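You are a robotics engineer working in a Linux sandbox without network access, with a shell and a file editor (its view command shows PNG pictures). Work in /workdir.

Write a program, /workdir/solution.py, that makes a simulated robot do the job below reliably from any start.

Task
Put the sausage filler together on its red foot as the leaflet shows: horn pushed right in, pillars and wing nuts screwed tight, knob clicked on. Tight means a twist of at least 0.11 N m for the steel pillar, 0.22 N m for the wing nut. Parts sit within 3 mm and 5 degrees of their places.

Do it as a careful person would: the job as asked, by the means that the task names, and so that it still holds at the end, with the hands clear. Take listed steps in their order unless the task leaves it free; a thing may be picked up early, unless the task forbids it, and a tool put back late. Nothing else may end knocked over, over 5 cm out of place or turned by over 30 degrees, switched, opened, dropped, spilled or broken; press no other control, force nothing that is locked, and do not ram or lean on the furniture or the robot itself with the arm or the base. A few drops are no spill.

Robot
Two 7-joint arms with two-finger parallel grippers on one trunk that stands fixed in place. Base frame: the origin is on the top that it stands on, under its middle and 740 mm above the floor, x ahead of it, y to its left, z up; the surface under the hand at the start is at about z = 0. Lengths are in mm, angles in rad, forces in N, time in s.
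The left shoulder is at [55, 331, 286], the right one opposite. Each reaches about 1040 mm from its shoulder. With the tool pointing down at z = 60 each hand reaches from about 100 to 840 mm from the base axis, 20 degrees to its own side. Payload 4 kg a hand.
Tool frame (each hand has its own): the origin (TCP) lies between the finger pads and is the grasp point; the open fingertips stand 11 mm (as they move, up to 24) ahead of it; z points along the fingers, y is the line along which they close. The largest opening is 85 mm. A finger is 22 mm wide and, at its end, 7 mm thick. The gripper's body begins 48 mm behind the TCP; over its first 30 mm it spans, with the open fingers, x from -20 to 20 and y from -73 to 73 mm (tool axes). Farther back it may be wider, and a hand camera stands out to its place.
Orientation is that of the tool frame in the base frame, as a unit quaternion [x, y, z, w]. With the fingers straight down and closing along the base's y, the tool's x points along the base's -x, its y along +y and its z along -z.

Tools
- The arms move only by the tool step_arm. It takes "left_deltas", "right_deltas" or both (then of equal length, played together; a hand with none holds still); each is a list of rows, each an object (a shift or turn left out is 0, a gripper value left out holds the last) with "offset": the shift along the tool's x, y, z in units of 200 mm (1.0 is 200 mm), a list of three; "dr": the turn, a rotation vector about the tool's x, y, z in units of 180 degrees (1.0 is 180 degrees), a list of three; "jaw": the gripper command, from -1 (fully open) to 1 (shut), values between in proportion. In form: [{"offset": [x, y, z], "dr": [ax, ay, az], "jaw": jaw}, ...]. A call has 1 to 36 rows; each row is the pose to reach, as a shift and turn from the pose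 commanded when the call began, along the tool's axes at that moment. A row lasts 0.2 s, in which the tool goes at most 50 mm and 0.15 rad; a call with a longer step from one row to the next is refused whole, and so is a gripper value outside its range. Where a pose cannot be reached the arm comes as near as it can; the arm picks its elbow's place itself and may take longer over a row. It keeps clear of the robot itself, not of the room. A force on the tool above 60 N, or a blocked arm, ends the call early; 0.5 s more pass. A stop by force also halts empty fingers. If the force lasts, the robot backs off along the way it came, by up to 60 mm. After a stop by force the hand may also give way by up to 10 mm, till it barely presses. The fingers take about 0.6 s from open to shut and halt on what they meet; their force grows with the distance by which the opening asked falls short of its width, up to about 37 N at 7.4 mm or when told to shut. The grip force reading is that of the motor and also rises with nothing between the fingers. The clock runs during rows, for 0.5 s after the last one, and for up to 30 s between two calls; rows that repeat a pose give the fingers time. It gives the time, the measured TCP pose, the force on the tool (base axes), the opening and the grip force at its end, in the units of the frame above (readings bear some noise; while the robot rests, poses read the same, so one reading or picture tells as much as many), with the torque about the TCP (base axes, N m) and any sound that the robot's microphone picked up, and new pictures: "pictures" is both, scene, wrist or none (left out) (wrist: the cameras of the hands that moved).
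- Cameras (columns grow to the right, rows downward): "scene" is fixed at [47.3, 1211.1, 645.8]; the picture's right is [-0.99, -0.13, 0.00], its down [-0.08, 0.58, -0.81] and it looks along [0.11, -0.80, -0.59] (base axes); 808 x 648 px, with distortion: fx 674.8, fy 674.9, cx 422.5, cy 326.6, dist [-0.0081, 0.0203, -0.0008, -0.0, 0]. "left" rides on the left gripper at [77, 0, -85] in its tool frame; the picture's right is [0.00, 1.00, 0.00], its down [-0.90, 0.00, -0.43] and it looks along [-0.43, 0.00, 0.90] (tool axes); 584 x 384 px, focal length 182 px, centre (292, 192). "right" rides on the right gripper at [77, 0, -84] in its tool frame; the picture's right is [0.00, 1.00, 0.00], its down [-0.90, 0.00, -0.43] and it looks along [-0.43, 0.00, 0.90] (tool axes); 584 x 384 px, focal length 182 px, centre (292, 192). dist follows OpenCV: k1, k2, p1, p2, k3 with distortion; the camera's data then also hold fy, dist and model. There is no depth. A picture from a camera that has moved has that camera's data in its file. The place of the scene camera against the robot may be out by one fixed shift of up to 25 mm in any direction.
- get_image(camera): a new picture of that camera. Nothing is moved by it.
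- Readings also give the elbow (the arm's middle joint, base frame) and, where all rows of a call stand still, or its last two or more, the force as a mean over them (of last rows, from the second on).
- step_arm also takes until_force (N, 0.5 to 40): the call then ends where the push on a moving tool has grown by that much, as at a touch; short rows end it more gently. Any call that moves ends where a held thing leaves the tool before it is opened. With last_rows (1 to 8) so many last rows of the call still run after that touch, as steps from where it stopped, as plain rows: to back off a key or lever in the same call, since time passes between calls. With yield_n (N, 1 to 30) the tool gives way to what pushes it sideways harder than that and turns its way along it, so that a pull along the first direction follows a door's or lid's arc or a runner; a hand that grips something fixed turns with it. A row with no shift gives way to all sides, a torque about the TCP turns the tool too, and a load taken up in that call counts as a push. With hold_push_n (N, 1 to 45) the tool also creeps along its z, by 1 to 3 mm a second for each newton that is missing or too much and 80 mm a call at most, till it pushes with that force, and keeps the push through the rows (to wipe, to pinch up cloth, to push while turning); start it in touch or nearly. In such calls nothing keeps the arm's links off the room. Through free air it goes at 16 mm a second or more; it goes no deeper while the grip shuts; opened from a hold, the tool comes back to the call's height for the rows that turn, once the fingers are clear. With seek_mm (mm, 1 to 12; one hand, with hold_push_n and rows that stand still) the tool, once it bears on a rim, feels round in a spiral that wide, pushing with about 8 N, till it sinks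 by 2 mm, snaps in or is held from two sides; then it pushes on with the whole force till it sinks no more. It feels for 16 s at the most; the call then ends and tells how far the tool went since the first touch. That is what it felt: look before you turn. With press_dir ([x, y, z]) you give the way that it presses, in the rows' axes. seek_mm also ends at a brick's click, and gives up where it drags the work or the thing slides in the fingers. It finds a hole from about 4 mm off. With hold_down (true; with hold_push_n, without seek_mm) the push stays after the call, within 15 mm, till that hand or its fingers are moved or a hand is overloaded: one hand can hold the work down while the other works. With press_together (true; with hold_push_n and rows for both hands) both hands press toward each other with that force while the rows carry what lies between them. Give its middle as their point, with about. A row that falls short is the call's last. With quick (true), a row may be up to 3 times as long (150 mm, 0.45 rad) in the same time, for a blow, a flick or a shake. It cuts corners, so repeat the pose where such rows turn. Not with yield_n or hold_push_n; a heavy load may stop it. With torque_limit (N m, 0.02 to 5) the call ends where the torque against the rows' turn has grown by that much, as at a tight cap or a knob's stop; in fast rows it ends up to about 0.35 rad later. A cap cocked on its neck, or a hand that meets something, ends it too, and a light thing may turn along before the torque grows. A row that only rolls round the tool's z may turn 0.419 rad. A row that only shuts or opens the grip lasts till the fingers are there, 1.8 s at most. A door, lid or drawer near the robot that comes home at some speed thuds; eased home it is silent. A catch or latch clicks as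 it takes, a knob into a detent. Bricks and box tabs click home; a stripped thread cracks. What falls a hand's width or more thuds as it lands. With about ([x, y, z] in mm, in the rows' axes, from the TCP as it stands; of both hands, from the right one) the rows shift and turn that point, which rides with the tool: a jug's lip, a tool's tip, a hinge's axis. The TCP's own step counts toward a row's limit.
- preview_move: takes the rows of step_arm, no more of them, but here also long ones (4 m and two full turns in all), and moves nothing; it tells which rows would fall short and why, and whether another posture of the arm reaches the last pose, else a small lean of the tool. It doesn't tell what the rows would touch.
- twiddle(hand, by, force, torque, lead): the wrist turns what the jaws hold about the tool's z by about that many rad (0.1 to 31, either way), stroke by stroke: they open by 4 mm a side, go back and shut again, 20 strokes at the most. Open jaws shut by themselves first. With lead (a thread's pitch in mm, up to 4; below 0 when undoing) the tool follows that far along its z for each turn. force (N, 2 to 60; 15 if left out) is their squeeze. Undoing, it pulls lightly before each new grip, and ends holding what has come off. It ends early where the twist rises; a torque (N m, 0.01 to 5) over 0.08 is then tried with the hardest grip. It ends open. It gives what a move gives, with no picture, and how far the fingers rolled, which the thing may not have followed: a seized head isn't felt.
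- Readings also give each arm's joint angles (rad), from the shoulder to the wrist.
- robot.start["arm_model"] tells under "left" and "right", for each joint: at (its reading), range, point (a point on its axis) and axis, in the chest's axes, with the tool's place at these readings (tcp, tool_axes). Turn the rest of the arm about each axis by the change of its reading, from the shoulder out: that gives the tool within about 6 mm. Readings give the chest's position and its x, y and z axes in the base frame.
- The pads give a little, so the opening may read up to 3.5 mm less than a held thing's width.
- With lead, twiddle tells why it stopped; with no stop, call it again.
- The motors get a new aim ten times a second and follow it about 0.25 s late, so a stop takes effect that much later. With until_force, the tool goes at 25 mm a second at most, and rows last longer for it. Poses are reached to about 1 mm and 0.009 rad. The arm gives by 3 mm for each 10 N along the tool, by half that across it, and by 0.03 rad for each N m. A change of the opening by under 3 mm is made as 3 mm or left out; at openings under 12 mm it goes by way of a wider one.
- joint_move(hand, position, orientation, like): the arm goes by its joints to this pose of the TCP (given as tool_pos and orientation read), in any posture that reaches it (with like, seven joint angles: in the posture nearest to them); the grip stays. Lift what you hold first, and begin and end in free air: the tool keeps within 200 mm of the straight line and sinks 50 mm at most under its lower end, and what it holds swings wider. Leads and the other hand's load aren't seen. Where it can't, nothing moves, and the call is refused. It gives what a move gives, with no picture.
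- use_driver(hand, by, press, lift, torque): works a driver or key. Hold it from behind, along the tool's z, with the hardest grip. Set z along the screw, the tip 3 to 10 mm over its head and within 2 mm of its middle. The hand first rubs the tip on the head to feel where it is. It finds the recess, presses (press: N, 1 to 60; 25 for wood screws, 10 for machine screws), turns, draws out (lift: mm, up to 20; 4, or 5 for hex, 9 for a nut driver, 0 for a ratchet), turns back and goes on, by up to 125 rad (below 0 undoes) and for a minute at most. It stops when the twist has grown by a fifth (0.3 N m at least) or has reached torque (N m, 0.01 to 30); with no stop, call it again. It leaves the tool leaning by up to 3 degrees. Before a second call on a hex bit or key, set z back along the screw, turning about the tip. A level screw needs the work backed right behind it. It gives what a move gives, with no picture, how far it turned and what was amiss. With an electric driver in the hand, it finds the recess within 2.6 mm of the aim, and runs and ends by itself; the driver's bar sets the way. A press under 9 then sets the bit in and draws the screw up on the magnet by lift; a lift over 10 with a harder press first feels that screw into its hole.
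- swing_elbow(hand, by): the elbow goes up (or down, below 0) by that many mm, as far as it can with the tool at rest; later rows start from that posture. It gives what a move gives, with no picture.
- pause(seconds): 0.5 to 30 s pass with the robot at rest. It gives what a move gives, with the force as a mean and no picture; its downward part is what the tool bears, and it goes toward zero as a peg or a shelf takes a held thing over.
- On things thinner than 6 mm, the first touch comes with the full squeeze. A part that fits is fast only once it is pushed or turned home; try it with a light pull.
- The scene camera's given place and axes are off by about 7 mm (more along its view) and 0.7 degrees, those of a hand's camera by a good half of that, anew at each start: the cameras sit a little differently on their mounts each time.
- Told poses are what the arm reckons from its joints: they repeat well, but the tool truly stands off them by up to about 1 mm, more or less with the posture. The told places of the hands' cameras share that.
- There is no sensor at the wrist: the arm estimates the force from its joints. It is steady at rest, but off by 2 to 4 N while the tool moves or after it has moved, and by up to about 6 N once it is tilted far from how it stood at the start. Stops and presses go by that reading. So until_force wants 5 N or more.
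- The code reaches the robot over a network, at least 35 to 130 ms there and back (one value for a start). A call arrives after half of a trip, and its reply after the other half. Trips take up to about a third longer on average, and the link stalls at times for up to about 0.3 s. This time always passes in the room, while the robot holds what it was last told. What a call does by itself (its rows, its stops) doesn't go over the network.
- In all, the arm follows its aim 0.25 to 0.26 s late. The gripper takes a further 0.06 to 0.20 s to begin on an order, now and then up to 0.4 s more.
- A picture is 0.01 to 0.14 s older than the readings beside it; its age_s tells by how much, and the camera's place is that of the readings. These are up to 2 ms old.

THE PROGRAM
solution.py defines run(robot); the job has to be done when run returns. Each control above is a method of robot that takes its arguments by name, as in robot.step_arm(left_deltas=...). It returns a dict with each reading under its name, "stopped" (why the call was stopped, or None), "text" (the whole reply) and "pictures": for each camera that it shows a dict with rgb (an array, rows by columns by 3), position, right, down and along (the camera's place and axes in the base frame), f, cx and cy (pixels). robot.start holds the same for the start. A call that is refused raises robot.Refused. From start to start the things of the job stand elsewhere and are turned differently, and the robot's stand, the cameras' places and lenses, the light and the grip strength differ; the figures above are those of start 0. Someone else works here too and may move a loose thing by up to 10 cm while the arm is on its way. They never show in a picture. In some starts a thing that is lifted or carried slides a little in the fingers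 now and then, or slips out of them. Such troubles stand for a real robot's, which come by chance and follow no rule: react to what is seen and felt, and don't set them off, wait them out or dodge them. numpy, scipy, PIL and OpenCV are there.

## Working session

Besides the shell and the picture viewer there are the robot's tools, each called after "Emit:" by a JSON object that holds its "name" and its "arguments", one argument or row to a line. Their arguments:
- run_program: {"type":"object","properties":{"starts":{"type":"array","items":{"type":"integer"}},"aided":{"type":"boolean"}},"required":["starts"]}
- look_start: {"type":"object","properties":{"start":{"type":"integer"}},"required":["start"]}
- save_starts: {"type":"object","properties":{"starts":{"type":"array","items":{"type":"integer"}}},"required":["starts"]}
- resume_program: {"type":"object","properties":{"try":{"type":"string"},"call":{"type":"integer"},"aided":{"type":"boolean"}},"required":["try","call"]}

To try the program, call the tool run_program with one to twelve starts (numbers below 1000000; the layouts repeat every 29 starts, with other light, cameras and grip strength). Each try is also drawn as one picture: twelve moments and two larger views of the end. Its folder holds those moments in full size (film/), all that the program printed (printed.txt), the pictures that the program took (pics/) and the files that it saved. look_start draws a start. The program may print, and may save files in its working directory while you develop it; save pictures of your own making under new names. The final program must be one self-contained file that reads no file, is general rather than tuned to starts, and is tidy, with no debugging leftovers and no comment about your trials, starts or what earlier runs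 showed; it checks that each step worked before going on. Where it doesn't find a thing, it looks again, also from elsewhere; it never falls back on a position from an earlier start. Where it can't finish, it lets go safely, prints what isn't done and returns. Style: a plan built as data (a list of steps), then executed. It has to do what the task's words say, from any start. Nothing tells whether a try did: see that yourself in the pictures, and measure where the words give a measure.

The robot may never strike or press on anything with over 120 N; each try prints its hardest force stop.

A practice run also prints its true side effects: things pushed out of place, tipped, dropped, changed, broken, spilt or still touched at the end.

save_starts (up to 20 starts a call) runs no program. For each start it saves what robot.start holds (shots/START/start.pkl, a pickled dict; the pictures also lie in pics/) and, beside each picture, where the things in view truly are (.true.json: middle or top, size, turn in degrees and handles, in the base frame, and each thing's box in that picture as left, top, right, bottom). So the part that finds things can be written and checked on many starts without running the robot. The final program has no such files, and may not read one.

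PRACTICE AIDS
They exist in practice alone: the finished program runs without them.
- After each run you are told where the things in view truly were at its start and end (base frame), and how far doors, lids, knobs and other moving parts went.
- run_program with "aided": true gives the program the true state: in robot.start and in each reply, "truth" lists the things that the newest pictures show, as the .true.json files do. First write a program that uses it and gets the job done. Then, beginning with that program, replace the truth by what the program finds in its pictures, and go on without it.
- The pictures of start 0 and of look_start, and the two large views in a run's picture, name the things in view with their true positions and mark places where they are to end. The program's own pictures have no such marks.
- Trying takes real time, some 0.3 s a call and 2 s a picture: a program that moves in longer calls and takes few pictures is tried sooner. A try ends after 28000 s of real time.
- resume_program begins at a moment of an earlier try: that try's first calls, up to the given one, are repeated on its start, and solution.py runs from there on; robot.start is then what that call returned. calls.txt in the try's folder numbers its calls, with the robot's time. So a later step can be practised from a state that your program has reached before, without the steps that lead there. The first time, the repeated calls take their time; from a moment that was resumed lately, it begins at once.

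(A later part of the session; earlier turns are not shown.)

```bash
cd /workdir && sed -n 225,264p runs/077_start345/calls.txt | tr '\n' ';'; echo; cat src/70_job.py
```

```text
225 608.3 s twiddle;226 609.1 s step_arm;227 610.5 s step_arm;228 610.6 s get_image;229 613.6 s step_arm;230 619.9 s joint_move;231 620.7 s joint_move;232 620.8 s get_image;233 622.3 s step_arm;234 630.1 s step_arm;235 632.5 s step_arm;236 633.2 s step_arm;237 633.4 s get_image;238 635.8 s step_arm;239 636.6 s step_arm;240 637.6 s step_arm;241 643.5 s step_arm;242 652.0 s joint_move;243 656.7 s step_arm;244 657.9 s step_arm;245 658.7 s step_arm;246 658.8 s get_image;247 659.6 s step_arm;248 660.0 s step_arm;249 661.2 s step_arm;250 662.2 s step_arm;251 663.6 s step_arm;252 664.9 s joint_move;253 666.1 s step_arm;254 669.9 s step_arm;255 670.7 s step_arm;256 673.2 s step_arm;257 675.5 s step_arm;258 677.5 s step_arm;259 679.8 s step_arm;260 681.2 s step_arm;261 682.8 s step_arm;262 684.0 s step_arm;263 695.3 s joint_move;264 695.4 s get_image;
# ------------------------------------------------------------------ moving about

OVER_PARTS, SHORT_WAY = 178.0, 150.0
HELD_FAST = np.array([2, 0.3, 0.4, 0.005, 0.03, 0.02])
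HELD_LOOSELY = np.array([5, 0.3, 5, 0.005, 0.2, 0.02])


@dataclass
class Cargo:
    """A part in the fingers, with its pose in the tool's axes."""

    part: Part
    grip: Grip
    held: Pose


class Hands:
    """Looks, takes and carries, with one arm at a time while the other waits at the side."""

    def __init__(self, rig, bench):
        self.rig, self.bench = rig, bench
        self.arm = self.cargo = None

    def bulk(self):
        """Points on the hand and on what it holds, in the tool's axes."""
        cargo = self.cargo
        if not cargo:
            return hand_points(WIDEST)
        return np.vstack([hand_points(cargo.grip.opening), cargo.held.apply(cargo.part.kind.shape.points)])

    def free_level(self, poses, floor):
        """The lowest height at which the hand and what it holds clear the floor and all things at these poses."""
        room, points = self.bench.room(self.cargo and self.cargo.part), self.bulk()
        lack = max(max(room.overlap(placed, 20) + 25, floor - placed[:, 2].min())
                   for placed in (pose.apply(points) for pose in poses))
        return min(HIGH + 20, poses[0].p[2] + lack)

    def fly(self, goal, floor):
        """Go to the pose, or as low over it as is free."""
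        arm, height = self.arm, goal.p[2] if self.cargo else HIGH - 70
        level = self.free_level(arm.way(arm.pose.at_height(height), goal.at_height(height)), floor)
        start = min(level + arm.sag, HIGH + 20)
        if arm.pose.p[2] < start - 5:
            arm.rise(start)
        if not self.cargo and arm.opening < WIDEST - 2:
            arm.grip(WIDEST)
        arm.swing(goal.at_height(max(level, goal.p[2])))

    def fly_over(self, goal):
        """Fly the empty hand above all loose parts, and on a long way also above tall things not charted."""
        if length((goal.p - self.arm.pose.p)[:2]) > SHORT_WAY:
            self.fly(goal, TALLEST)
            if self.arm.pose.p[2] < goal.p[2] + 15:
                return
        self.fly(goal, OVER_PARTS)

    def descend(self, goal):
        """Go straight down to the pose, on guard for a touch."""
        if self.arm.feel(goal.moved(4 * Z), 9, pace=5):
            raise Obstacle(f"something is in the way at {self.arm.pose.p.round()}")
        self.arm.move(goal)

    def park(self):
        arm = self.arm
        self.fly_over(arm.perch(arm.shoulder + 570 * heading(1.2 * arm.outward)).moved(40 * Z))

    def use(self, arm):
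        if self.arm not in (None, arm):
            self.park()
        self.arm = arm

    def sweep(self, arm, shift):
        """Pictures from a zigzag along this arm's half of the table."""
        self.use(arm)
        views = []
        for k, y in enumerate(np.arange(-30, 900, 60)):
            go = arm.move if k % 5 else self.fly_over
            go(Pose(np.array([310 + shift + 25 * (-1) ** k, arm.outward * y, HIGH + 10]),
                    pointing_down(arm.outward * PI / 2, -max(0, y - 600) / 600)))
            views.append(arm.look())
        return views

    def circle(self, arm, point):
        """Pictures from four sides, with the hand as low over the point as is safe."""
        self.use(arm)
        poses = [arm.perch(point, roll) for roll in (-2.3, -0.8, 0.8, 2.3)]
        level, views = self.free_level(poses, OVER_PARTS), []
        for pose in poses:
            self.fly_over(pose.at_height(level))
            views.append(arm.look())
        return views

    def check_place(self, part, view, least=SEEN):
        before = part.middle
        shown = self.bench.confirm(part, [view], least)
        part.lost |= part.distance(before) > 8
        if part.lost:
            raise Trouble(f"the {part.kind.name} is not where it was")
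        return shown

    def glance(self, wanted, least=SEEN):
        """See that this part and the tall ones near the hand still stand where they did; tells how well it shows."""
        view = self.arm.look()
        for part in self.bench.loose(wanted):
            corners = part.pose.apply(part.kind.shape.corners)
            if corners[:, 2].max() > 40 and part.distance(view.tool.p) < 180 and view.shows(corners).mean() > 0.9:
                self.check_place(part, view)
        return self.check_place(wanted, view, least)

    def approach(self, move, tool):
        """Come down to just over the tool's pose, given in the part's axes, and see on the way where the part lies."""
        arm, part = move.arm, move.part
        self.use(arm)
        self.fly_over(part.pose @ tool)
        shown = self.glance(part)
        arm.move((part.pose @ tool).at_height(arm.pose.p[2]), move.grip.opening)
        self.descend((part.pose @ tool).moved(45 * Z))
        self.glance(part, max(SEEN, shown / 2))

    def drag(self, move):
        """Press the fingertips on the part and pull it over the table; it then has to be found anew."""
        arm, part, pull = move.arm, move.part, move.end.p - move.start.p
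        tool = part.pose.inverse() @ move.start @ move.grip.tool
        self.approach(move, tool)
        part.lost = True
        self.descend((part.pose @ tool).moved(6 * Z))
        arm.feel((part.pose @ tool).moved(max(-12, 2 - move.start.p[2]) * Z), 5)
        downward = (-arm.pose.R[2]).tolist()
        arm.play([arm.pose] * 5 + line(arm.pose, arm.pose.moved(pull), 4), hold_push_n=8, press_dir=downward)
        arm.move(arm.pose.moved(40 * Z))

    def take(self, move):
        arm, part, pinch = move.arm, move.part, move.grip.pinch
        part.pose = move.start
        self.approach(move, move.grip.tool)
        try:
            self.descend(part.pose @ move.grip.tool)
            arm.grip(pinch.squeeze)
            if abs(arm.opening - pinch.width) > 3:
                raise Trouble(f"the grip on the {part.kind.name} reads {arm.opening} mm")
        except Trouble:
            self.bench.give_up(part)
            raise
        meant, actual = move.grip.tool.inverse(), arm.pose.inverse() @ part.pose
        slide = (actual.apply(pinch.point) - meant.apply(pinch.point)) * (1, 0, 1)
        held = meant.nudged(np.r_[slide, turn_of(actual.R @ meant.R.T) * Y], np.array(pinch.point))
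        self.cargo = Cargo(part, move.grip, held)

    def holds(self):
        pinch = self.cargo and self.cargo.grip.pinch
        return pinch and self.arm.opening > max(pinch.squeeze + 1.2, pinch.width / 2)

    def see_cargo(self):
        """Find how the part sits in the fingers, where it may have slid or, if long, swung; tells whether it shows."""
        view, cargo = self.arm.look(), self.cargo
        shape, pinched = cargo.part.kind.shape, np.array(cargo.grip.pinch.point, float)

        def from_guess(drop, swing, spread=HELD_LOOSELY):
            guess = (view.tool @ cargo.held.nudged(np.r_[0 * Y, swing * Y], pinched)).moved(-drop * Z)
            return fit(shape, guess, [view], spread, (4, 3, 2, 1.5, 1.5), view.tool.R, pinched)

        swings = (-0.5, -0.25, 0.25, 0.5) if length(pinched) > 80 else ()
        fast = from_guess(0, 0, HELD_FAST)
        loose = best_of([from_guess(drop, 0) for drop in (0, 5, 10)] + [from_guess(0, swing) for swing in swings])
        seen = loose if loose.support > max(FAIRLY_SEEN, 1.65 * fast.support) else fast
        if seen.support > SEEN:
            cargo.held = view.tool.inverse() @ seen.pose
        return seen.support > SEEN

    def carry_over(self, pose):
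        """Bring the part over this pose by the way on which it would fall least far."""
        arm, goal = self.arm, pose @ self.cargo.held.inverse()
        first, second = Airway(arm, self.bulk(), arm.pose, goal).lowest(self.bench, self.cargo.part)
        try:
            arm.follow([first[0].at_height(max(first[0].p[2], arm.pose.p[2])), *first[1:]])
            self.fly(second[0], OVER_TABLE)
            arm.follow(second)
        except Hindrance:
            self.fly(goal, OVER_TABLE)
        if not self.holds():
            raise Trouble("the fingers are empty")

    def let_go(self, pose):
        self.arm.grip(self.cargo.grip.opening)
        self.cargo.part.pose, self.cargo = pose, None

    def set_down(self, pose):
        """Lower the part till it touches, and let go; it counts as lost if it did not come down as meant."""
        arm, cargo = self.arm, self.cargo
        self.carry_over(pose)
        early = arm.feel(pose.moved(16 * Z) @ cargo.held.inverse(), 9, pace=5)
        cargo.part.lost = early or not self.see_cargo()
        if not early:
            arm.feel(pose.moved(-30 * Z) @ cargo.held.inverse(), 5)
        self.let_go(pose)
        if cargo.part.lost:
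            raise Trouble(f"the {cargo.part.kind.name} did not come down as meant")


# ------------------------------------------------------------------ fitting

PITCH, CATCH_TURN = 1.25, 3.0
ATTEMPTS = 16
SPIRAL = [0.72 * np.sqrt(k) * heading(2.4 * k) for k in range(1, 50)]
HOPS = [0.012 * Z, -0.012 * Z, *SPIRAL[:16], 0.024 * Z, -0.024 * Z, *SPIRAL[16:]]  # two shifts and a turn


class Job(Hands):
    """Carries out the steps of a plan, checks each, and sets right what has gone wrong."""

    def __init__(self, robot, plan):
        rig = Rig(robot)
        shoulders = [arm.shoulder for arm in rig.arms]
        super().__init__(rig, Bench([step.kind for step in plan], rig.readings["chest position"], shoulders))
        self.plan, self.planner, self.missing, self.doubts = plan, None, [], []
        self.feet = {}  # the foot's pose as each arm reckons it

    def get_bearings(self):
        """Find the foot, true up the hands' cameras on it, find the parts and chart all else."""
        bench, foot = self.bench, self.bench.foot
        for self.arm in reversed(self.rig.arms):
            self.park()
        for shift in (0, -40, 40):
            sweeps = {arm: self.sweep(arm, shift) for arm in self.rig.arms}
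            views = sum(sweeps.values(), [])
            bench.search(Overview(views, (310, 0), (200, 760)), [foot])
            if not foot.lost:
                break
        else:
            raise Trouble("the foot is not to be seen")
        bench.chart(sweeps.values())
        for arm in reversed(self.rig.arms):
            if foot.distance(arm.shoulder) < 700:
                near = [view for view in sweeps[arm] if foot.distance(view.camera().p) < 200]
                foot.pose = self.feet[arm] = fit(FOOT, foot.pose, self.circle(arm, foot.pose.p) + near, ON_TABLE,
                                                 (12, 8, 6, 4, 3, 2, 1.5, 1.5), lens=arm.lens).pose
        bench.search(self.kit_overview(views), bench.parts)
        bench.chart(sweeps.values())
        assembly = [(KINDS[step.kind].shape, foot.pose @ step.seat.moved(k * step.entry * step.out))
                    for step in self.plan for k in (0, 1)]
        self.planner = Planner(bench, list(self.feet), assembly)

    def kit_overview(self, views):
        foot = self.bench.foot
        near = [view for view in views if foot.distance(view.camera().p) < 620]
        return Overview(near, (280, foot.pose.p[1]), (300, 450))

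    def look_round(self, point, step=None, least=LIKELY):
        """Check the things near the point, and look for those that are lost; for a step's part also on the filler."""
        arm = min(self.feet, key=lambda arm: length((arm.perch(point).p - point)[:2]) + 20 * (arm is not self.arm))
        bench, views = self.bench, self.circle(arm, point)
        for part in bench.known(bench.foot):
            if not part.fitted and part.distance(point) < 150:
                bench.confirm(part, views)
        table = Overview(views, point, (230, 230), bench.things())
        if step and bench.foot.distance(point) < 130:
            bench.search(table, bench.parts, strayed=True, least=2 * least)
            self.seek_on_filler(step, views, 1.6 * least)
        bench.search(table, bench.parts, strayed=True, least=least)

    def seek_on_filler(self, step, views, least):
        """Look for the step's part along the way to its seat, and then on all that stands out from the filler."""
        bench, foot = self.bench, self.feet[self.arm]
        part = next((part for part in bench.parts if part.lost and part.kind.name == step.kind), None)
        poses = [foot @ seat.moved(gap * step.out) for gap in range(0, step.entry, 5)
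                 for seat in spun(step.seat, 7 if step.threaded else 1)]
        if part:
            bench.seek_on_seat(part, poses, views, step.shown)
            bench.search(Overview(views, foot.p, (90, 120), bench.things()), [part], True, least, LEDGES)

    def recover(self, step):
        """After trouble: put down what the hand holds, and look where things have gone."""
        place, dropped = self.arm.pose.p, self.cargo and not self.holds()
        if dropped:
            self.cargo.part.lost = True
            self.let_go(self.bench.landing(self.cargo.part, self.arm.pose @ self.cargo.held))
        elif self.cargo:
            self.see_cargo()
            self.set_down(self.planner.spot_for(self.arm, self.cargo))
        else:
            self.arm.grip(max(self.arm.opening, min(self.arm.opening + 12, 40)))
        self.look_round(place, step if dropped else None)
        for part in self.bench.parts:
            if part.lost and part.pose and part.distance(place) > 100:
                self.look_round(part.middle)
            part.pose = None if part.lost else part.pose

    def look_everywhere(self, shift, least):
        bench, views = self.bench, sum((self.sweep(arm, shift) for arm in self.feet), [])
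        overview = Overview(views, (300, bench.foot.pose.p[1]), (360, 700), bench.things())
        bench.search(overview, bench.parts, strayed=True, least=least)

    def find(self, step):
        """Sweep the table anew for parts that have gone missing; there has to be a loose one for this step."""
        bench = self.bench

        def at_hand():
            return any(part.kind.name == step.kind for part in bench.loose())

        for shift, least in ((-40, LIKELY), (40, LIKELY / 2)):
            if not at_hand() or any(part.lost and part not in self.missing for part in bench.parts[2:]):
                self.look_everywhere(shift, least)
            if not at_hand():
                self.look_round(bench.foot.pose.p, step, least)
        self.missing = [part for part in bench.parts if part.lost]
        if not at_hand():
            bench.letdowns.clear()
            raise Trouble(f"no loose {step.kind} is to be seen")

    def insert(self, step, seat):
        """Feel the part into its seat, and step aside a little wherever it catches."""
        arm, out, across = self.arm, self.feet[self.arm].R @ step.out, self.feet[self.arm].R[:, 1]
        self.carry_over(seat.moved(step.entry * out))
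        self.descend(seat.moved(step.entry * out + 14 * Z) @ self.cargo.held.inverse())
        if not self.see_cargo():
            raise Trouble(f"the {step.kind} does not show in the fingers")
        to_tool = self.cargo.held.inverse()
        if step.threaded and -to_tool.R[2, 2] < np.cos(0.1):
            raise Trouble(f"the {step.kind} sits askew in the fingers")
        aim, centre, gap, hops, rim = seat, seat, step.entry, iter(HOPS), 0
        for lift in (8, 4):
            arm.move(aim.moved(gap * out + lift * Z) @ to_tool)
        while True:
            arm.move(aim.moved(gap * out) @ to_tool)
            for force in (step.force, 2.5 * step.force):
                arm.feel(aim.moved(-3 * out) @ to_tool, force)
                short = ((arm.pose @ self.cargo.held).p - seat.p) @ out
                if not step.proud < short < step.snug:
                    break
            rim = max(rim, short)
            if short < max(step.proud, rim - 2.5) and self.catch_thread() if step.threaded else short < step.proud:
                return
            if short < gap - 15:
                centre, hops, rim = aim, iter(HOPS), short
            gap, hop = max(rim, step.proud) + 4, next(hops, None)
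            arm.move(arm.pose.moved(((step.entry if hop is None else gap) + 4 - short) * out))
            if hop is None:
                raise Trouble(f"the {step.kind} does not go in")
            aim = centre.nudged(np.r_[hop[0] * across + hop[1] * np.cross(across, out), hop[2] * out])
            arm.move(aim.moved((gap + 4) * out) @ to_tool)

    def catch_thread(self):
        """Give the part its first half turn under a light push; tells whether it then holds a pull."""
        arm, foot_of_part = self.arm, self.cargo.held.p
        turned = arm.pose.nudged(np.r_[0, 0, 0, -CATCH_TURN * Z], foot_of_part)
        arm.play(line(arm.pose, turned, about=foot_of_part), hold_push_n=8)
        pressed = arm.pose
        arm.feel(pressed.moved(7 * Z), 18, pace=1.5)
        return arm.pose.p[2] < pressed.p[2] + 1.0

    def tighten_pillar(self, part, grip):
        self.arm.move(Pose((part.pose @ grip.tool).p + 3 * Z, pointing_down(self.arm.pose.yaw)))
        for _ in range(5):
            reply = self.rig.call("twiddle", hand=self.arm.side, by=28, force=20, torque=0.3, lead=PITCH)
            if "rose to the torque" in reply["text"] and reply["fingers rolled"] < 0.06:
                return
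        raise Trouble("the pillar does not come tight")

    def tighten_nut(self, part, grip):
        """Half turns with a wide new grip for each, till the wings force the fingers apart, which takes 0.4 N m."""
        arm = self.arm
        for stroke in range(14):
            arm.grip(48)
            arm.spin(PI)
            arm.move(Pose((part.pose @ grip.tool).p + max(0, 5 - stroke * PITCH / 2) * Z, pointing_down(arm.pose.yaw)))
            arm.grip(0)
            snug, halfway, wary = arm.opening, arm.pose.yaw - PI / 2, stroke > 7
            if abs(snug - grip.pinch.width) > 2:
                raise Trouble("the wings are not between the fingers")
            for _ in range(30):
                left = PI / 2 + wrap(arm.pose.yaw - halfway)
                if left < 0.06:
                    break
                wary |= arm.spin(-0.12 if wary else -left, torque_limit=0.45)
                if arm.opening > snug + 0.8:
                    part.pose = upright(*part.pose.p, arm.pose.yaw)
                    return arm.grip(grip.opening)
        raise Trouble("the wing nut does not come tight")

    def press_ring(self, part, _):
        """Push it down the spigot with a fingertip on either side, first on the line along which it was held."""
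        arm = self.arm
        held = arm.pose.yaw - wrap(arm.pose.yaw - self.feet[arm].yaw - PI / 4, PI / 2)
        across = held + np.copysign(PI / 2, wrap(arm.perch(part.pose.p).yaw - held))
        for force, yaw in product((9, 16), (held, across)):
            down = Pose(part.pose.apply(RING.corners.max(0) * Z) + fingertip(55) * Z, pointing_down(yaw))
            self.fly_over(down)
            arm.move(down.at_height(arm.pose.p[2]), 46)
            self.descend(down.moved(26 * Z))
            arm.feel(down, 6)
            for opening in (46, 51, 55):
                arm.play([down.at_height(arm.pose.p[2])] * 6, opening, hold_push_n=force)
            short = arm.pose.p[2] - down.p[2]
            arm.grip(66)
            if short < -6.5:
                raise Trouble("the ring is not to be felt on the spigot")
            if short < 2:
                return
        raise Trouble("the ring does not go down the spigot")

    def press_knob(self, part, _):
        arm = self.arm
        over = Pose(part.pose.apply(KNOB.corners.max(0) * Z) + (fingertip(0) + 5) * Z, pointing_down(arm.pose.yaw))
        arm.move(arm.pose.at_height(over.p[2] + 20))
        arm.move(over.moved(20 * Z), 0)
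        self.descend(over)
        for push in (12, 24, 36, 45):
            arm.play([arm.pose] * 6, hold_push_n=push)
            if self.rig.snaps:
                return
        raise Trouble("the knob does not click")

    def shows_in_place(self, part):
        """Whether the part is seen where it belongs, from more sides if the first picture leaves doubt."""
        arm = self.arm
        arm.rise(max(arm.pose.p[2] + 30, self.free_level([arm.pose], 0)))
        arm.grip(WIDEST)
        for look in (lambda: [arm.look()], lambda: self.circle(arm, part.middle)):
            seen = locate(part.kind, part.pose, look(), (6, 4, 2.5, 1.5, 1.5), self.bench.screens(part), ON_SEAT)
            if seen.support > FAIRLY_SEEN and length(seen.pose.apply(part.kind.shape.middle) - part.middle) < 4:
                return True
        return False

    def follow_up(self, step, part, doubt):
        """After a failed check: note the doubt if the part is on its seat after all; else it has to be fitted anew."""
        seat, place = part.pose, part.middle
        part.fitted, part.lost = False, True
        self.look_round(place, step)
        if part.lost or length(part.middle - place) > step.proud + 1:
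            raise doubt
        part.pose, part.fitted = seat, True
        self.doubts.append(str(doubt))

    def carry_out(self, step):
        """Make the next move for this step; tells whether it was the one that fits the part."""
        self.find(step)
        move = self.planner.next_move(step)
        setbacks, self.rig.snaps = self.planner.setbacks, 0
        setbacks[move.part, move.arm, id(move.grip)] += 0.5
        try:
            (self.take if move.grip.opening else self.drag)(move)
        except (Hindrance, Obstacle) as trouble:
            setbacks[move.part, move.arm] += EXTRA_MOVE * isinstance(trouble, Hindrance)
            setbacks[move.part, move.arm, id(move.grip)] += EXTRA_MOVE
            raise
        if not self.cargo:
            self.recover(step)
            return False
        if not move.fits:
            self.set_down(move.end)
            return False
        seat = self.feet[self.arm] @ self.bench.foot.pose.inverse() @ move.end
        try:
            self.insert(step, seat)
        except Trouble:
            fell_on_seat = not self.holds() and length(((self.arm.pose @ self.cargo.held).p - seat.p)[:2]) < 15
            if not (step.drop and fell_on_seat):
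                raise
        self.let_go(upright(*seat.p, (self.arm.pose @ self.cargo.held).yaw))
        move.part.fitted = True
        try:
            if step.secure:
                step.secure(self, move.part, move.grip)
            if not self.shows_in_place(move.part):
                raise Trouble(f"the {step.kind} does not show in its place")
        except Trouble as doubt:
            self.follow_up(step, move.part, doubt)
        return True

    def do(self, step):
        troubles, upset = 0, False
        for _ in range(3 * ATTEMPTS):
            try:
                if upset:
                    self.recover(step)
                    upset = False
                if self.carry_out(step):
                    return
            except Trouble as trouble:
                print(f"{step.kind}: {trouble}")
                troubles, upset = troubles + 1, True
                if troubles == ATTEMPTS:
                    break
        raise Trouble(f"the {step.kind} could not be fitted")

    def withdraw(self):
        """Put down whatever the hand still holds, and take it out of the way."""
        with suppress(Trouble):
            if self.holds():
                self.set_down(self.planner.spot_for(self.arm, self.cargo))
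        with suppress(Trouble):
            if self.holds():
                self.arm.feel(self.arm.pose.at_height(0), 5, pace=5)
                self.let_go(self.arm.pose @ self.cargo.held)
        with suppress(Trouble):
            if self.arm:
                self.park()
```

```bash
cd /workdir && cat src/30_vision.py src/35_search.py src/55_bench.py
```

```text
# ------------------------------------------------------------------ pictures

LENS_SPREAD = np.array([3, 3, 3, 0.006, 0.006, 0.006])
ON_TABLE = np.array([20, 20, 0, 0, 0, 0.5])
ASKEW = np.array([20, 20, 5, 0.1, 0.1, 0.5])
ON_SEAT = np.array([1.5, 1.5, 3, 0.03, 0.03, 0.3])

Fit = namedtuple("Fit", "pose support")


class Lens:
    """Where a hand's camera sits: its told mount, and the error of that mount."""

    def __init__(self):
        self.error = np.zeros(6)
        self.sightings = []
        self.mount = self.offset = None

    def note(self, tool, camera):
        """Learn the mount, and the steady offset between told camera places and told tool places."""
        self.sightings.append((tool, camera))
        terms = np.vstack([np.c_[tool.R, np.eye(3)] for tool, _ in self.sightings] + [0.2 * np.eye(6)[3:]])
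        gaps = np.concatenate([camera.p - tool.p for tool, camera in self.sightings] + [np.zeros(3)])
        place, self.offset = np.split(np.linalg.lstsq(terms, gaps, rcond=None)[0], 2)
        axes = Rotation.from_matrix([tool.R.T @ camera.R for tool, camera in self.sightings])
        self.mount = Pose(place, axes.mean().as_matrix())


class View:
    """One picture of a hand's camera."""

    def __init__(self, picture, lens, tool, opening):
        axes = np.c_[picture["right"], picture["down"], picture["along"]]
        self.told = Pose(np.array(picture["position"], float), Rotation.from_matrix(axes).as_matrix())
        self.focal = picture["f"]
        self.centre = np.array([picture["cx"], picture["cy"]]) - 0.5
        self.image = cv2.GaussianBlur(picture["rgb"].astype(np.float32), (0, 0), 0.6)
        self.lens, self.opening = lens, opening
        lens.note(tool, self.told)

    @property
    def tool(self):
        return self.told.moved(-self.lens.offset) @ self.lens.mount.inverse()

    def camera(self, change=0):
        error = self.lens.error + change
        return self.told.moved(-self.lens.offset) @ Pose(error[:3], turn(error[3:]))

    def project(self, points, change=0):
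        local = self.camera(change).inverse().apply(points)
        return self.centre + self.focal * local[..., :2] / np.maximum(local[..., 2:], 1)

    def sample(self, image, pixels, how=cv2.INTER_LINEAR):
        """The image's values at rows or grids of pixels; 0 outside it."""
        grid = np.atleast_3d(pixels.T).T.astype(np.float32)
        values = cv2.remap(image, grid, None, how)
        return values if pixels.ndim == 3 else values[0]

    @cached_property
    def fingers(self):
        return Shape(*[box(*np.add(ranges, (-1.2, 1.2))) for ranges in hand_boxes(self.opening)[:11]])

    @cached_property
    def clear(self):
        """1 where the picture shows the room, 0 on the hand and along the border."""
        mask = np.pad(np.ones(np.subtract(self.image.shape[:2], 2), np.float32), 1)
        for solid in self.fingers.solids:
            paint(mask, self.project(self.tool.apply(np.maximum(solid.corners, (-99, -99, -92)))), 0)
        return mask

    @cached_property
    def tints(self):
        """Lightness, redness and yellowness as logarithms, so that the light only adds to them."""
        return np.log(self.image + 8) @ np.float32([[1 / 6, 1 / 6, 1 / 6], [1, -1, 0], [0, 1, -1]]).T

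    def from_level(self, z):
        """The homography from the level plane at this height into the picture."""
        camera = self.camera()
        return np.c_[self.focal * X, self.focal * Y, [*self.centre, 1]] @ camera.R.T @ np.c_[X, Y, z * Z - camera.p]

    def shows(self, points):
        """Which points lie in the picture, and not behind the fingers."""
        pixels = self.project(points)
        inside = np.all((pixels > 3) & (pixels < np.array(self.image.shape[1::-1]) - 4), axis=1)
        to_tool = self.tool.inverse()
        return inside & ~self.fingers.hides(to_tool.apply(points), to_tool.apply(self.camera().p))

    def outline(self, shape, pose, screens=()):
        """The shape's edge points that show here, with their pixels and normals in the picture."""
        eye = self.camera().p
        points, directions = shape.outline(pose.inverse().apply(eye))
        shown = self.shows(pose.apply(points))
        for screen, where in screens:
            shown &= ~screen.hides((where.inverse() @ pose).apply(points), where.inverse().apply(eye))
        points, directions = points[shown], directions[shown]
        pixels = self.project(pose.apply(points))
        along = self.project(pose.apply(points + 0.1 * directions)) - pixels
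        return points, pixels, along[:, ::-1] * (1, -1) / (length(along)[:, None] + 1e-9)

    def edges_near(self, pixels, normals, reach):
        """For each pixel, how far along its normal the best edge lies, and how clear it is (0 to 1)."""
        if not len(pixels):
            return np.zeros(0), np.zeros(0)
        steps = np.arange(-reach - 1, reach + 1.01, 0.5)
        profile = self.sample(self.image, pixels[:, None] + steps[:, None] * normals[:, None], cv2.INTER_CUBIC)
        slope = length(profile[:, 2:] - profile[:, :-2])
        before, here, after, steps = slope[:, :-2], slope[:, 1:-1], slope[:, 2:], steps[2:-2]
        merit = here * (here >= before) * (here >= after) * np.exp(-0.5 * (steps / reach) ** 2)
        best = np.arange(len(pixels)), merit.argmax(1)
        bend = np.minimum(before[best] - 2 * here[best] + after[best], -1e-6)
        offsets = steps[best[1]] + np.clip(0.25 * (before[best] - after[best]) / bend, -0.5, 0.5)
        contrast = (merit[best] > 0) * here[best] / (profile.mean((1, 2)) + 20)
        return offsets, contrast ** 2 / (contrast ** 2 + 0.15 ** 2)


def best_of(fits):
    return max(fits, key=lambda found: found.support)


def support(shape, pose, views, screens=()):
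    """The share of the shape's outline that lies on edges in the pictures."""
    found = [view.edges_near(*view.outline(shape, pose, screens)[1:], 2) for view in views]
    offsets, clearness = np.hstack(found)
    return (clearness * np.exp(-0.5 * (offsets / 0.7) ** 2)).sum() / (len(offsets) + 10)


def fit(shape, pose, views, spread, reaches=(6, 4, 2.5, 1.5, 1.5), axes=np.eye(3), about=(0, 0, 0),
        screens=(), lens=None):
    """Lay the shape's outline on the edges in the pictures.

    spread tells how far the pose may be off, along and about the given axes. With a lens, that
    camera's place on the hand is corrected too. Screens are (shape, pose) of things in the way.
    """
    spread = np.r_[spread, LENS_SPREAD * (lens is not None)]
    free = np.flatnonzero(spread)
    drift = np.r_[np.zeros(6), lens.error if lens else np.zeros(6)]

    def changed(change):
        return pose.nudged(np.r_[axes @ change[:3], axes @ change[3:6]], np.asarray(about, float))

    def misses(change):
        where = changed(change)
        return np.concatenate([((view.project(where.apply(points), change[6:]) - aims) * normals).sum(1)
                               for view, points, aims, normals, _ in matches])

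    for reach in reaches:
        matches = []
        for view in views:
            points, pixels, normals = view.outline(shape, pose, screens)
            offsets, clearness = view.edges_near(pixels, normals, reach)
            matches.append((view, points, pixels + offsets[:, None] * normals, normals, clearness))
        clearness = np.concatenate([match[-1] for match in matches])
        miss = misses(np.zeros(12))
        slopes = np.array([(misses(1e-3 * spread * unit) - miss) / 1e-3 for unit in np.eye(12)[free]]).T
        step = np.zeros(len(free))
        for scale in reach * np.array([1, 0.5, 0.3, 0.3]):
            weighted = slopes.T * clearness / (1 + ((miss + slopes @ step) / scale) ** 2)
            step = -np.linalg.solve(weighted @ slopes + np.eye(len(free)),
                                    weighted @ miss + drift[free] / spread[free])
        change = np.zeros(12)
        change[free] = step * spread[free]
        pose, drift = changed(change), drift + change
        if lens:
            lens.error = drift[6:]
    return Fit(pose, support(shape, pose, views, screens))
# ------------------------------------------------------------------ finding things

PIXEL, RIM = 2.0, 80.0
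TALLEST = 290.0
SHADE = np.array([-0.75, 0.3, 0.1])
RED_SHARE = np.array([0, 0.84, -0.72])  # gives 1 for the tint of the red parts, and no more than 0 for the others

Sighting = namedtuple("Sighting", "rating part")


def locate(kind, pose, views, reaches, screens=(), spread=ON_TABLE):
    """Fit a thing that is at rest, in the pictures that were taken nearest to it."""
    nearest = sorted(views, key=lambda view: length(view.camera().apply(100 * Z) - pose.p))[:5]
    spread = spread * (1, 1, 1, 1, 1, not kind.is_round(pose))
    return fit(kind.shape, pose, nearest, spread, reaches, about=kind.shape.middle, screens=screens)


def sketch(kind, pose):
    """The thing's tints as seen from straight above, with shade round it and in its deep holes."""
    half = int(length(pose.apply(kind.shape.corners)[:, :2]).max() / PIXEL) + 11
    image = np.zeros((4 * (2 * half + 1), 4 * (2 * half + 1), 3), np.float32)
    pieces = [(solid, 4 * (pose.apply(solid.corners)[:, :2] / PIXEL + half) + 1.5) for solid in kind.shape.solids]
    for _, pixels in pieces:
        paint(image, pixels, 0.7 * SHADE)
    image = cv2.GaussianBlur(image, (0, 0), 12)
    for solid, pixels in pieces:
        deep = np.ptp(solid.corners[:, 0]) < 3 * solid.corners[:, 2].max()
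        paint(image, pixels, kind.tint if solid.opaque else deep * np.maximum(kind.tint + SHADE, -0.6))
    image = cv2.resize(image, None, fx=0.25, fy=0.25, interpolation=cv2.INTER_AREA)
    return np.dstack([cv2.GaussianBlur(image[..., 0], (0, 0), 0.7), cv2.GaussianBlur(image[..., 1:], (0, 0), 1.5)])


def keyed(picture, tint):
    """The picture without the red of the foot, and without all else that is neither of this tint nor shade."""
    if tint is not RED:
        picture = picture - np.maximum(picture @ RED_SHARE, 0)[..., None] * RED
    palette = np.array([*product((0, 0.5, 1, 1.5), repeat=2)]) @ [tint, SHADE]
    strangeness = np.min([length(picture - colour) for colour in palette], axis=0) / 0.45
    return picture * np.exp(-strangeness ** 4)[..., None]


class Overview:
    """The table within a reach (along x and y) of a point as seen from above, merged from several pictures."""

    def __init__(self, views, centre, reach, screens=()):
        self.views = views
        self.pieces = [pose.apply(solid.corners) for shape, pose in screens for solid in shape.solids]
        self.xs, self.ys = np.meshgrid(*[c + np.arange(-r - RIM, r + RIM, PIXEL) for c, r in zip(centre, reach)])

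    def picture(self, level):
        """The tints against the table's, sharp at this height; 0 where the screens hide that from all sides."""
        xs, ys = self.xs, self.ys
        to_table = np.c_[PIXEL * X, PIXEL * Y, [xs[0, 0], ys[0, 0], 1]]
        table = np.median([view.tints[20:200:9, 200:380:9] for view in self.views], axis=(0, 1, 2))
        total, weights = 1e-6 * table, 1e-6
        for view in self.views:
            (x, y, z), clear = view.camera().p, view.clear.copy()
            for corners in self.pieces:
                if corners[:, 2].max() > level + 10 and view.camera().inverse().apply(corners)[:, 2].min() > 10:
                    paint(clear, view.project(corners), 0)
            to_view = view.from_level(level) @ to_table
            tints, clear = [warp(image, to_view, xs.shape[::-1]) for image in (view.tints, clear)]
            steepness = 1 / (1 + np.float32(((xs - x) ** 2 + (ys - y) ** 2) / (z - level) ** 2))
            weight = (clear * steepness ** 6)[..., None]
            total, weights = total + weight * tints, weights + weight
        return total / weights - table

    @staticmethod
    def likeness(picture, stencil):
        """For each pixel, how well the tints round it agree with the stencil."""
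        window = grow(np.float32(length(stencil) > 0.3 * length(stencil).max()), 7)
        window /= window.sum()
        stencil = stencil - np.tensordot(window, stencil)
        strength = np.sqrt((window * length(stencil) ** 2).sum())
        variance = cv2.filter2D((picture ** 2).sum(2), -1, window) - (cv2.filter2D(picture, -1, window) ** 2).sum(2)
        agreement = sum(cv2.filter2D(picture[..., k], -1, window * stencil[..., k] / strength) for k in range(3))
        return agreement / np.sqrt(np.maximum(variance, 0) + (0.4 * strength) ** 2)

    def sightings(self, kind, rests, count=10):
        """The places where the colours speak most for such a thing."""
        rim = round(RIM / PIXEL)
        within = np.pad(np.ones(np.subtract(self.xs.shape, 2 * rim), bool), rim)
        for rest in rests:
            lying = kind.resting(rest)
            period, radius = 2 * PI / len(kind.alike(lying)), length(lying.apply(kind.shape.corners)[:, :2]).max()
            step = period if kind.is_round(lying) else min(0.3, 9 / radius)
            poses = [upright(0, 0, 0, yaw) @ lying for yaw in np.arange(0, period, step)]
            picture = keyed(self.picture(rest.level), kind.tint) if self.pieces else self.picture(rest.level)
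            scores = np.array([self.likeness(picture, sketch(kind, pose)) for pose in poses], np.float32)
            best = scores.max(0)
            peaks = zip(*np.nonzero((best == grow(best, 3)) & (best > 0.1) & within))
            for peak in sorted(peaks, key=lambda peak: -best[peak])[:count]:
                pose = poses[scores[:, *peak].argmax()].moved([self.xs[peak], self.ys[peak], 0])
                yield Sighting(best[peak], Part(kind, pose))


def relief(view, neighbours):
    """Points of the room that this picture and its neighbours agree on."""
    def detail(of):
        fine = (of.tints - cv2.GaussianBlur(of.tints, (0, 0), 2.5)) * np.float32([2, 0.7, 0.7])
        return fine * (1 - grow(1 - of.clear, 4))[..., None]

    def mean(image):
        return cv2.blur(cv2.transform(image, np.ones((1, 3), np.float32)), (7, 7))[::2, ::2]

    left, width, height = 60, 464, 288
    from_crop = np.c_[X, Y, [left, 0, 1]]
    own, others = detail(view)[:height, left:left + width], [detail(other) for other in neighbours]
    eye, energy = view.camera().p, mean(own ** 2) + 0.002
    parallax = view.focal * max(length(other.camera().p - eye) for other in neighbours)
    levels = eye[2] - parallax / np.arange(parallax / (eye[2] + 25), parallax / max(eye[2] - TALLEST, 110))
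    scores = []
    for z in levels:
        to_level = np.linalg.inv(view.from_level(z)) @ from_crop
        warped = [warp(image, other.from_level(z) @ to_level, (width, height))
                  for image, other in zip(others, neighbours)]
        scores.append(np.min([2 * mean(own * image) / (energy + mean(image ** 2)) for image in warped], axis=0))
    scores, numbers = np.array(scores), np.arange(len(levels))
    best, level = scores.max(0), scores.argmax(0)
    rival = np.where(np.abs(numbers[:, None, None] - level) > 3, scores, 0).max(0)
    rows, columns = np.nonzero((best > 0.7) & (rival < best - 0.2) & (level > 0) & (level < numbers[-1]))
    below, at, above = [scores[level[rows, columns] + k, rows, columns] for k in (-1, 0, 1)]
    z = np.interp(level[rows, columns] + 0.5 * (below - above) / (below - 2 * at + above - 1e-9), numbers, levels)
    rays = np.c_[(2 * np.c_[columns + left / 2, rows] - view.centre) / view.focal, np.ones(len(z))] @ view.camera().R.T
    return eye + rays * ((z - eye[2]) / rays[:, 2])[:, None]
# ------------------------------------------------------------------ the bench

SEEN, FAIRLY_SEEN, CLEARLY_SEEN = 0.22, 0.35, 0.55
LIKELY = 0.12
LEDGES = range(24, 205, 12)
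MAST = Shape(rod(50, 0, 110), box((-120, 74), (-30, 30), (0, 110)), rod(24, 110, 400))
ARM_BASE = Shape(rod(50, 0, 400))


class Bench:
    """What is known of the table: the kit's things, and the room that everything else takes up."""

    def __init__(self, names, chest, shoulders):
        self.parts = [Part(KINDS[name]) for name in ("foot", "block", *names)]
        self.foot, self.block = self.parts[:2]
        self.posts = [(MAST, upright(*chest[:2]))] + [(ARM_BASE, upright(*place[:2])) for place in shoulders]
        self.others = Room()
        self.kit_area, self.survey, self.first_places, self.letdowns = None, [], [], []

    def known(self, *but):
        return [part for part in self.parts if not part.lost and part not in but]

    def loose(self, *but):
        return [part for part in self.known(*but) if part.kind.pinches and not part.fitted]

    def things(self, *but):
        return [part.thing for part in self.known(*but)] + self.posts

    def screens(self, part):
        """The things that may hide some of this part."""
        return [(shape, pose) for shape, pose in self.things(part) if part.distance(pose.apply(shape.middle)) < 180]

    def room(self, *but, extra=()):
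        """The room that is taken up, also by lost parts that may still be where they were."""
        things = [part.thing for part in self.parts if part.pose and part not in but]
        return self.others.with_things([*things, *extra])

    def landing(self, part, pose):
        """The part's pose when it has fallen straight down from this one."""
        points = pose.apply(part.kind.shape.points)
        return pose.moved(np.clip(self.room(part).overlap(points, 12), -points[:, 2].min(), 0) * Z)

    def give_up(self, part):
        """Count the part as lost, and put less trust in further sightings of it at this place."""
        part.lost = True
        self.letdowns.append(Part(part.kind, part.pose))

    def chart(self, sweeps):
        """Take note of all that is no part of the kit, and of the area over which the kit is spread."""
        clouds = [relief(view, (before, after)) for sweep in sweeps
                  for before, view, after in zip(sweep, sweep[1:], sweep[2:])]
        kit = [part.thing for part in self.known()]
        self.others = Room().with_points(clouds).without(kit, 20).without(self.posts, 45)
        self.survey, self.first_places = sum(sweeps, []), [Part(part.kind, part.pose) for part in self.known()]
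        self.kit_area = Delaunay(np.vstack([part.pose.apply(part.kind.shape.corners)[:, :2] for part in self.known()]))

    def confirm(self, part, views, least=SEEN):
        """Bring the part's place up to date and tell how well it shows; it is lost if it does not show there."""
        def from_guess(shift):
            return locate(part.kind, part.pose.moved(shift), views, (2.5, 2, 1.5, 1.5), self.screens(part))

        seen = from_guess(0)
        if seen.support < CLEARLY_SEEN:
            seen = best_of([seen, *map(from_guess, ring_of(3.5, 6) + ring_of(7, 10))])
        if seen.support < least:
            self.give_up(part)
        else:
            part.pose = seen.pose
        return seen.support

    def letdowns_at(self, found):
        return sum(other.kind is found.kind and other.distance(found.middle) < 20
                   and abs(other.pose.R[2] @ found.pose.R[2]) > 0.9 for other in self.letdowns)

    def seek_on_seat(self, part, poses, views, least):
        """See whether a lost part has come to rest at one of these poses on the way to its seat, straight or cocked."""
        def from_guesses(tilts, spread, bar):
            for pose, tilt in product(poses, tilts):
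                laid = locate(part.kind, pose.nudged(np.r_[0 * Z, tilt]), views, (6, 4, 2.5, 1.5), screens, spread)
                yield laid.support - bar - 0.05 * self.letdowns_at(Part(part.kind, laid.pose)), laid.pose

        screens = self.screens(Part(part.kind, poses[0]))
        fits = list(from_guesses([0 * Z], ON_SEAT, least))
        if max(margin for margin, _ in fits) < 0.2:
            fits += from_guesses(ring_of(0.2, 8) + ring_of(0.5, 12), ASKEW, max(least + 0.03, 0.47))
        margin, pose = max(fits, key=lambda found: found[0])
        if margin > 0:
            part.pose, part.lost = pose, False

    def is_borne(self, part):
        """Whether some other thing of the kit reaches up to about the height of the part's underside."""
        points = part.pose.apply(part.kind.shape.points)
        below = Room().with_things([other.thing for other in self.known()]).grown(4)[Room.cells(points)]
        return np.abs(below - points[:, 2].min()).min() < 9

    def examine(self, sighting, views, strayed, least):
        """Rate a sighting by its edges too.

        A part that has strayed may rest askew on other things, and edges that were there at first are not its own.
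        """
        likeness, part = sighting
        kind, screens = part.kind, self.screens(part)
        if self.others.overlap(part.middle[None], 0) > part.middle[2] + 25:
            return Sighting(0, part)
        laid, old = locate(kind, part.pose, views, (3, 2, 1.5), screens), 0
        if strayed and not any(first.kind is kind and first.distance(part.middle) < 25 for first in self.first_places):
            old = locate(kind, laid.pose, self.survey, (2, 1.5)).support
        if strayed and likeness * (max(CLEARLY_SEEN, laid.support + 0.25) - old) > least:
            footprint = laid.pose.apply(kind.shape.points) * (1, 1, 0)
            propped = bool(self.others.with_things(screens).overlap(footprint, 2) > 2)
            fits = [locate(kind, pose, views, (4, 3, 2, 1.5), screens, ASKEW if propped else ON_TABLE)
                    for pose in part.lookalikes(propped)]
            laid = best_of([laid._replace(support=laid.support + 0.03), *fits])
        found, support = Part(kind, kind.settled(laid.pose)), laid.support - old
        return Sighting((0.9 if support > CLEARLY_SEEN else 0.7) ** self.letdowns_at(found) * likeness * support, found)

    def search(self, overview, parts, strayed=False, least=LIKELY, floors=(0, 12)):
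        """Give each lost part the best sighting of its kind that no other thing accounts for."""
        sightings = []
        for kind, floor in product({part.kind: None for part in parts if part.lost}, floors):
            rests = [Rest(rest.tilt, rest.level + floor, rest.floor + floor) for rest in kind.rests
                     if strayed or not (floor or rest.tilt.any())]
            sightings += [self.examine(sighting, overview.views, strayed, least) for sighting in
                          overview.sightings(kind, rests) if not floor or self.is_borne(sighting.part)]
        for rating, found in sorted(sightings, key=lambda sighting: -sighting.rating):
            seeker = next((part for part in parts if part.lost and part.kind is found.kind), None)
            if seeker and rating > least and not any(
                    other.holds(found) or found.holds(other) for other in self.known()):
                seeker.pose, seeker.lost = found.pose, False
                if self.others.overlap(found.middle[None], 0) > 0:
                    self.others = self.others.without([found.thing], 20)

    def free_spots(self, room, shape, poses, count=6):
        """These poses of the shape, moved to the roomiest places amid the kit that lie well apart from each other."""
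        space = CELL * cv2.distanceTransform(np.uint8(room.heights == BARE), cv2.DIST_L2, 5)
        places = np.array([*product(range(200, 500, 10), self.foot.pose.p[1] + np.arange(-400, 400, 10), [0])])
        places = places[self.kit_area.find_simplex(places[:, :2]) >= 0]
        gaps = np.array([space[Room.cells(places[:, None] + pose.apply(shape.points[::4]))].min(0) for pose in poses])
        spots = []
        for k in np.argsort(-gaps.max(0)):
            if len(spots) < count and all(length(places[k] - places[spot]) > 90 for spot in spots):
                spots.append(k)
        return [pose.moved(places[k]) for k in spots for pose, gap in zip(poses, gaps[:, k]) if gap > 12]
```

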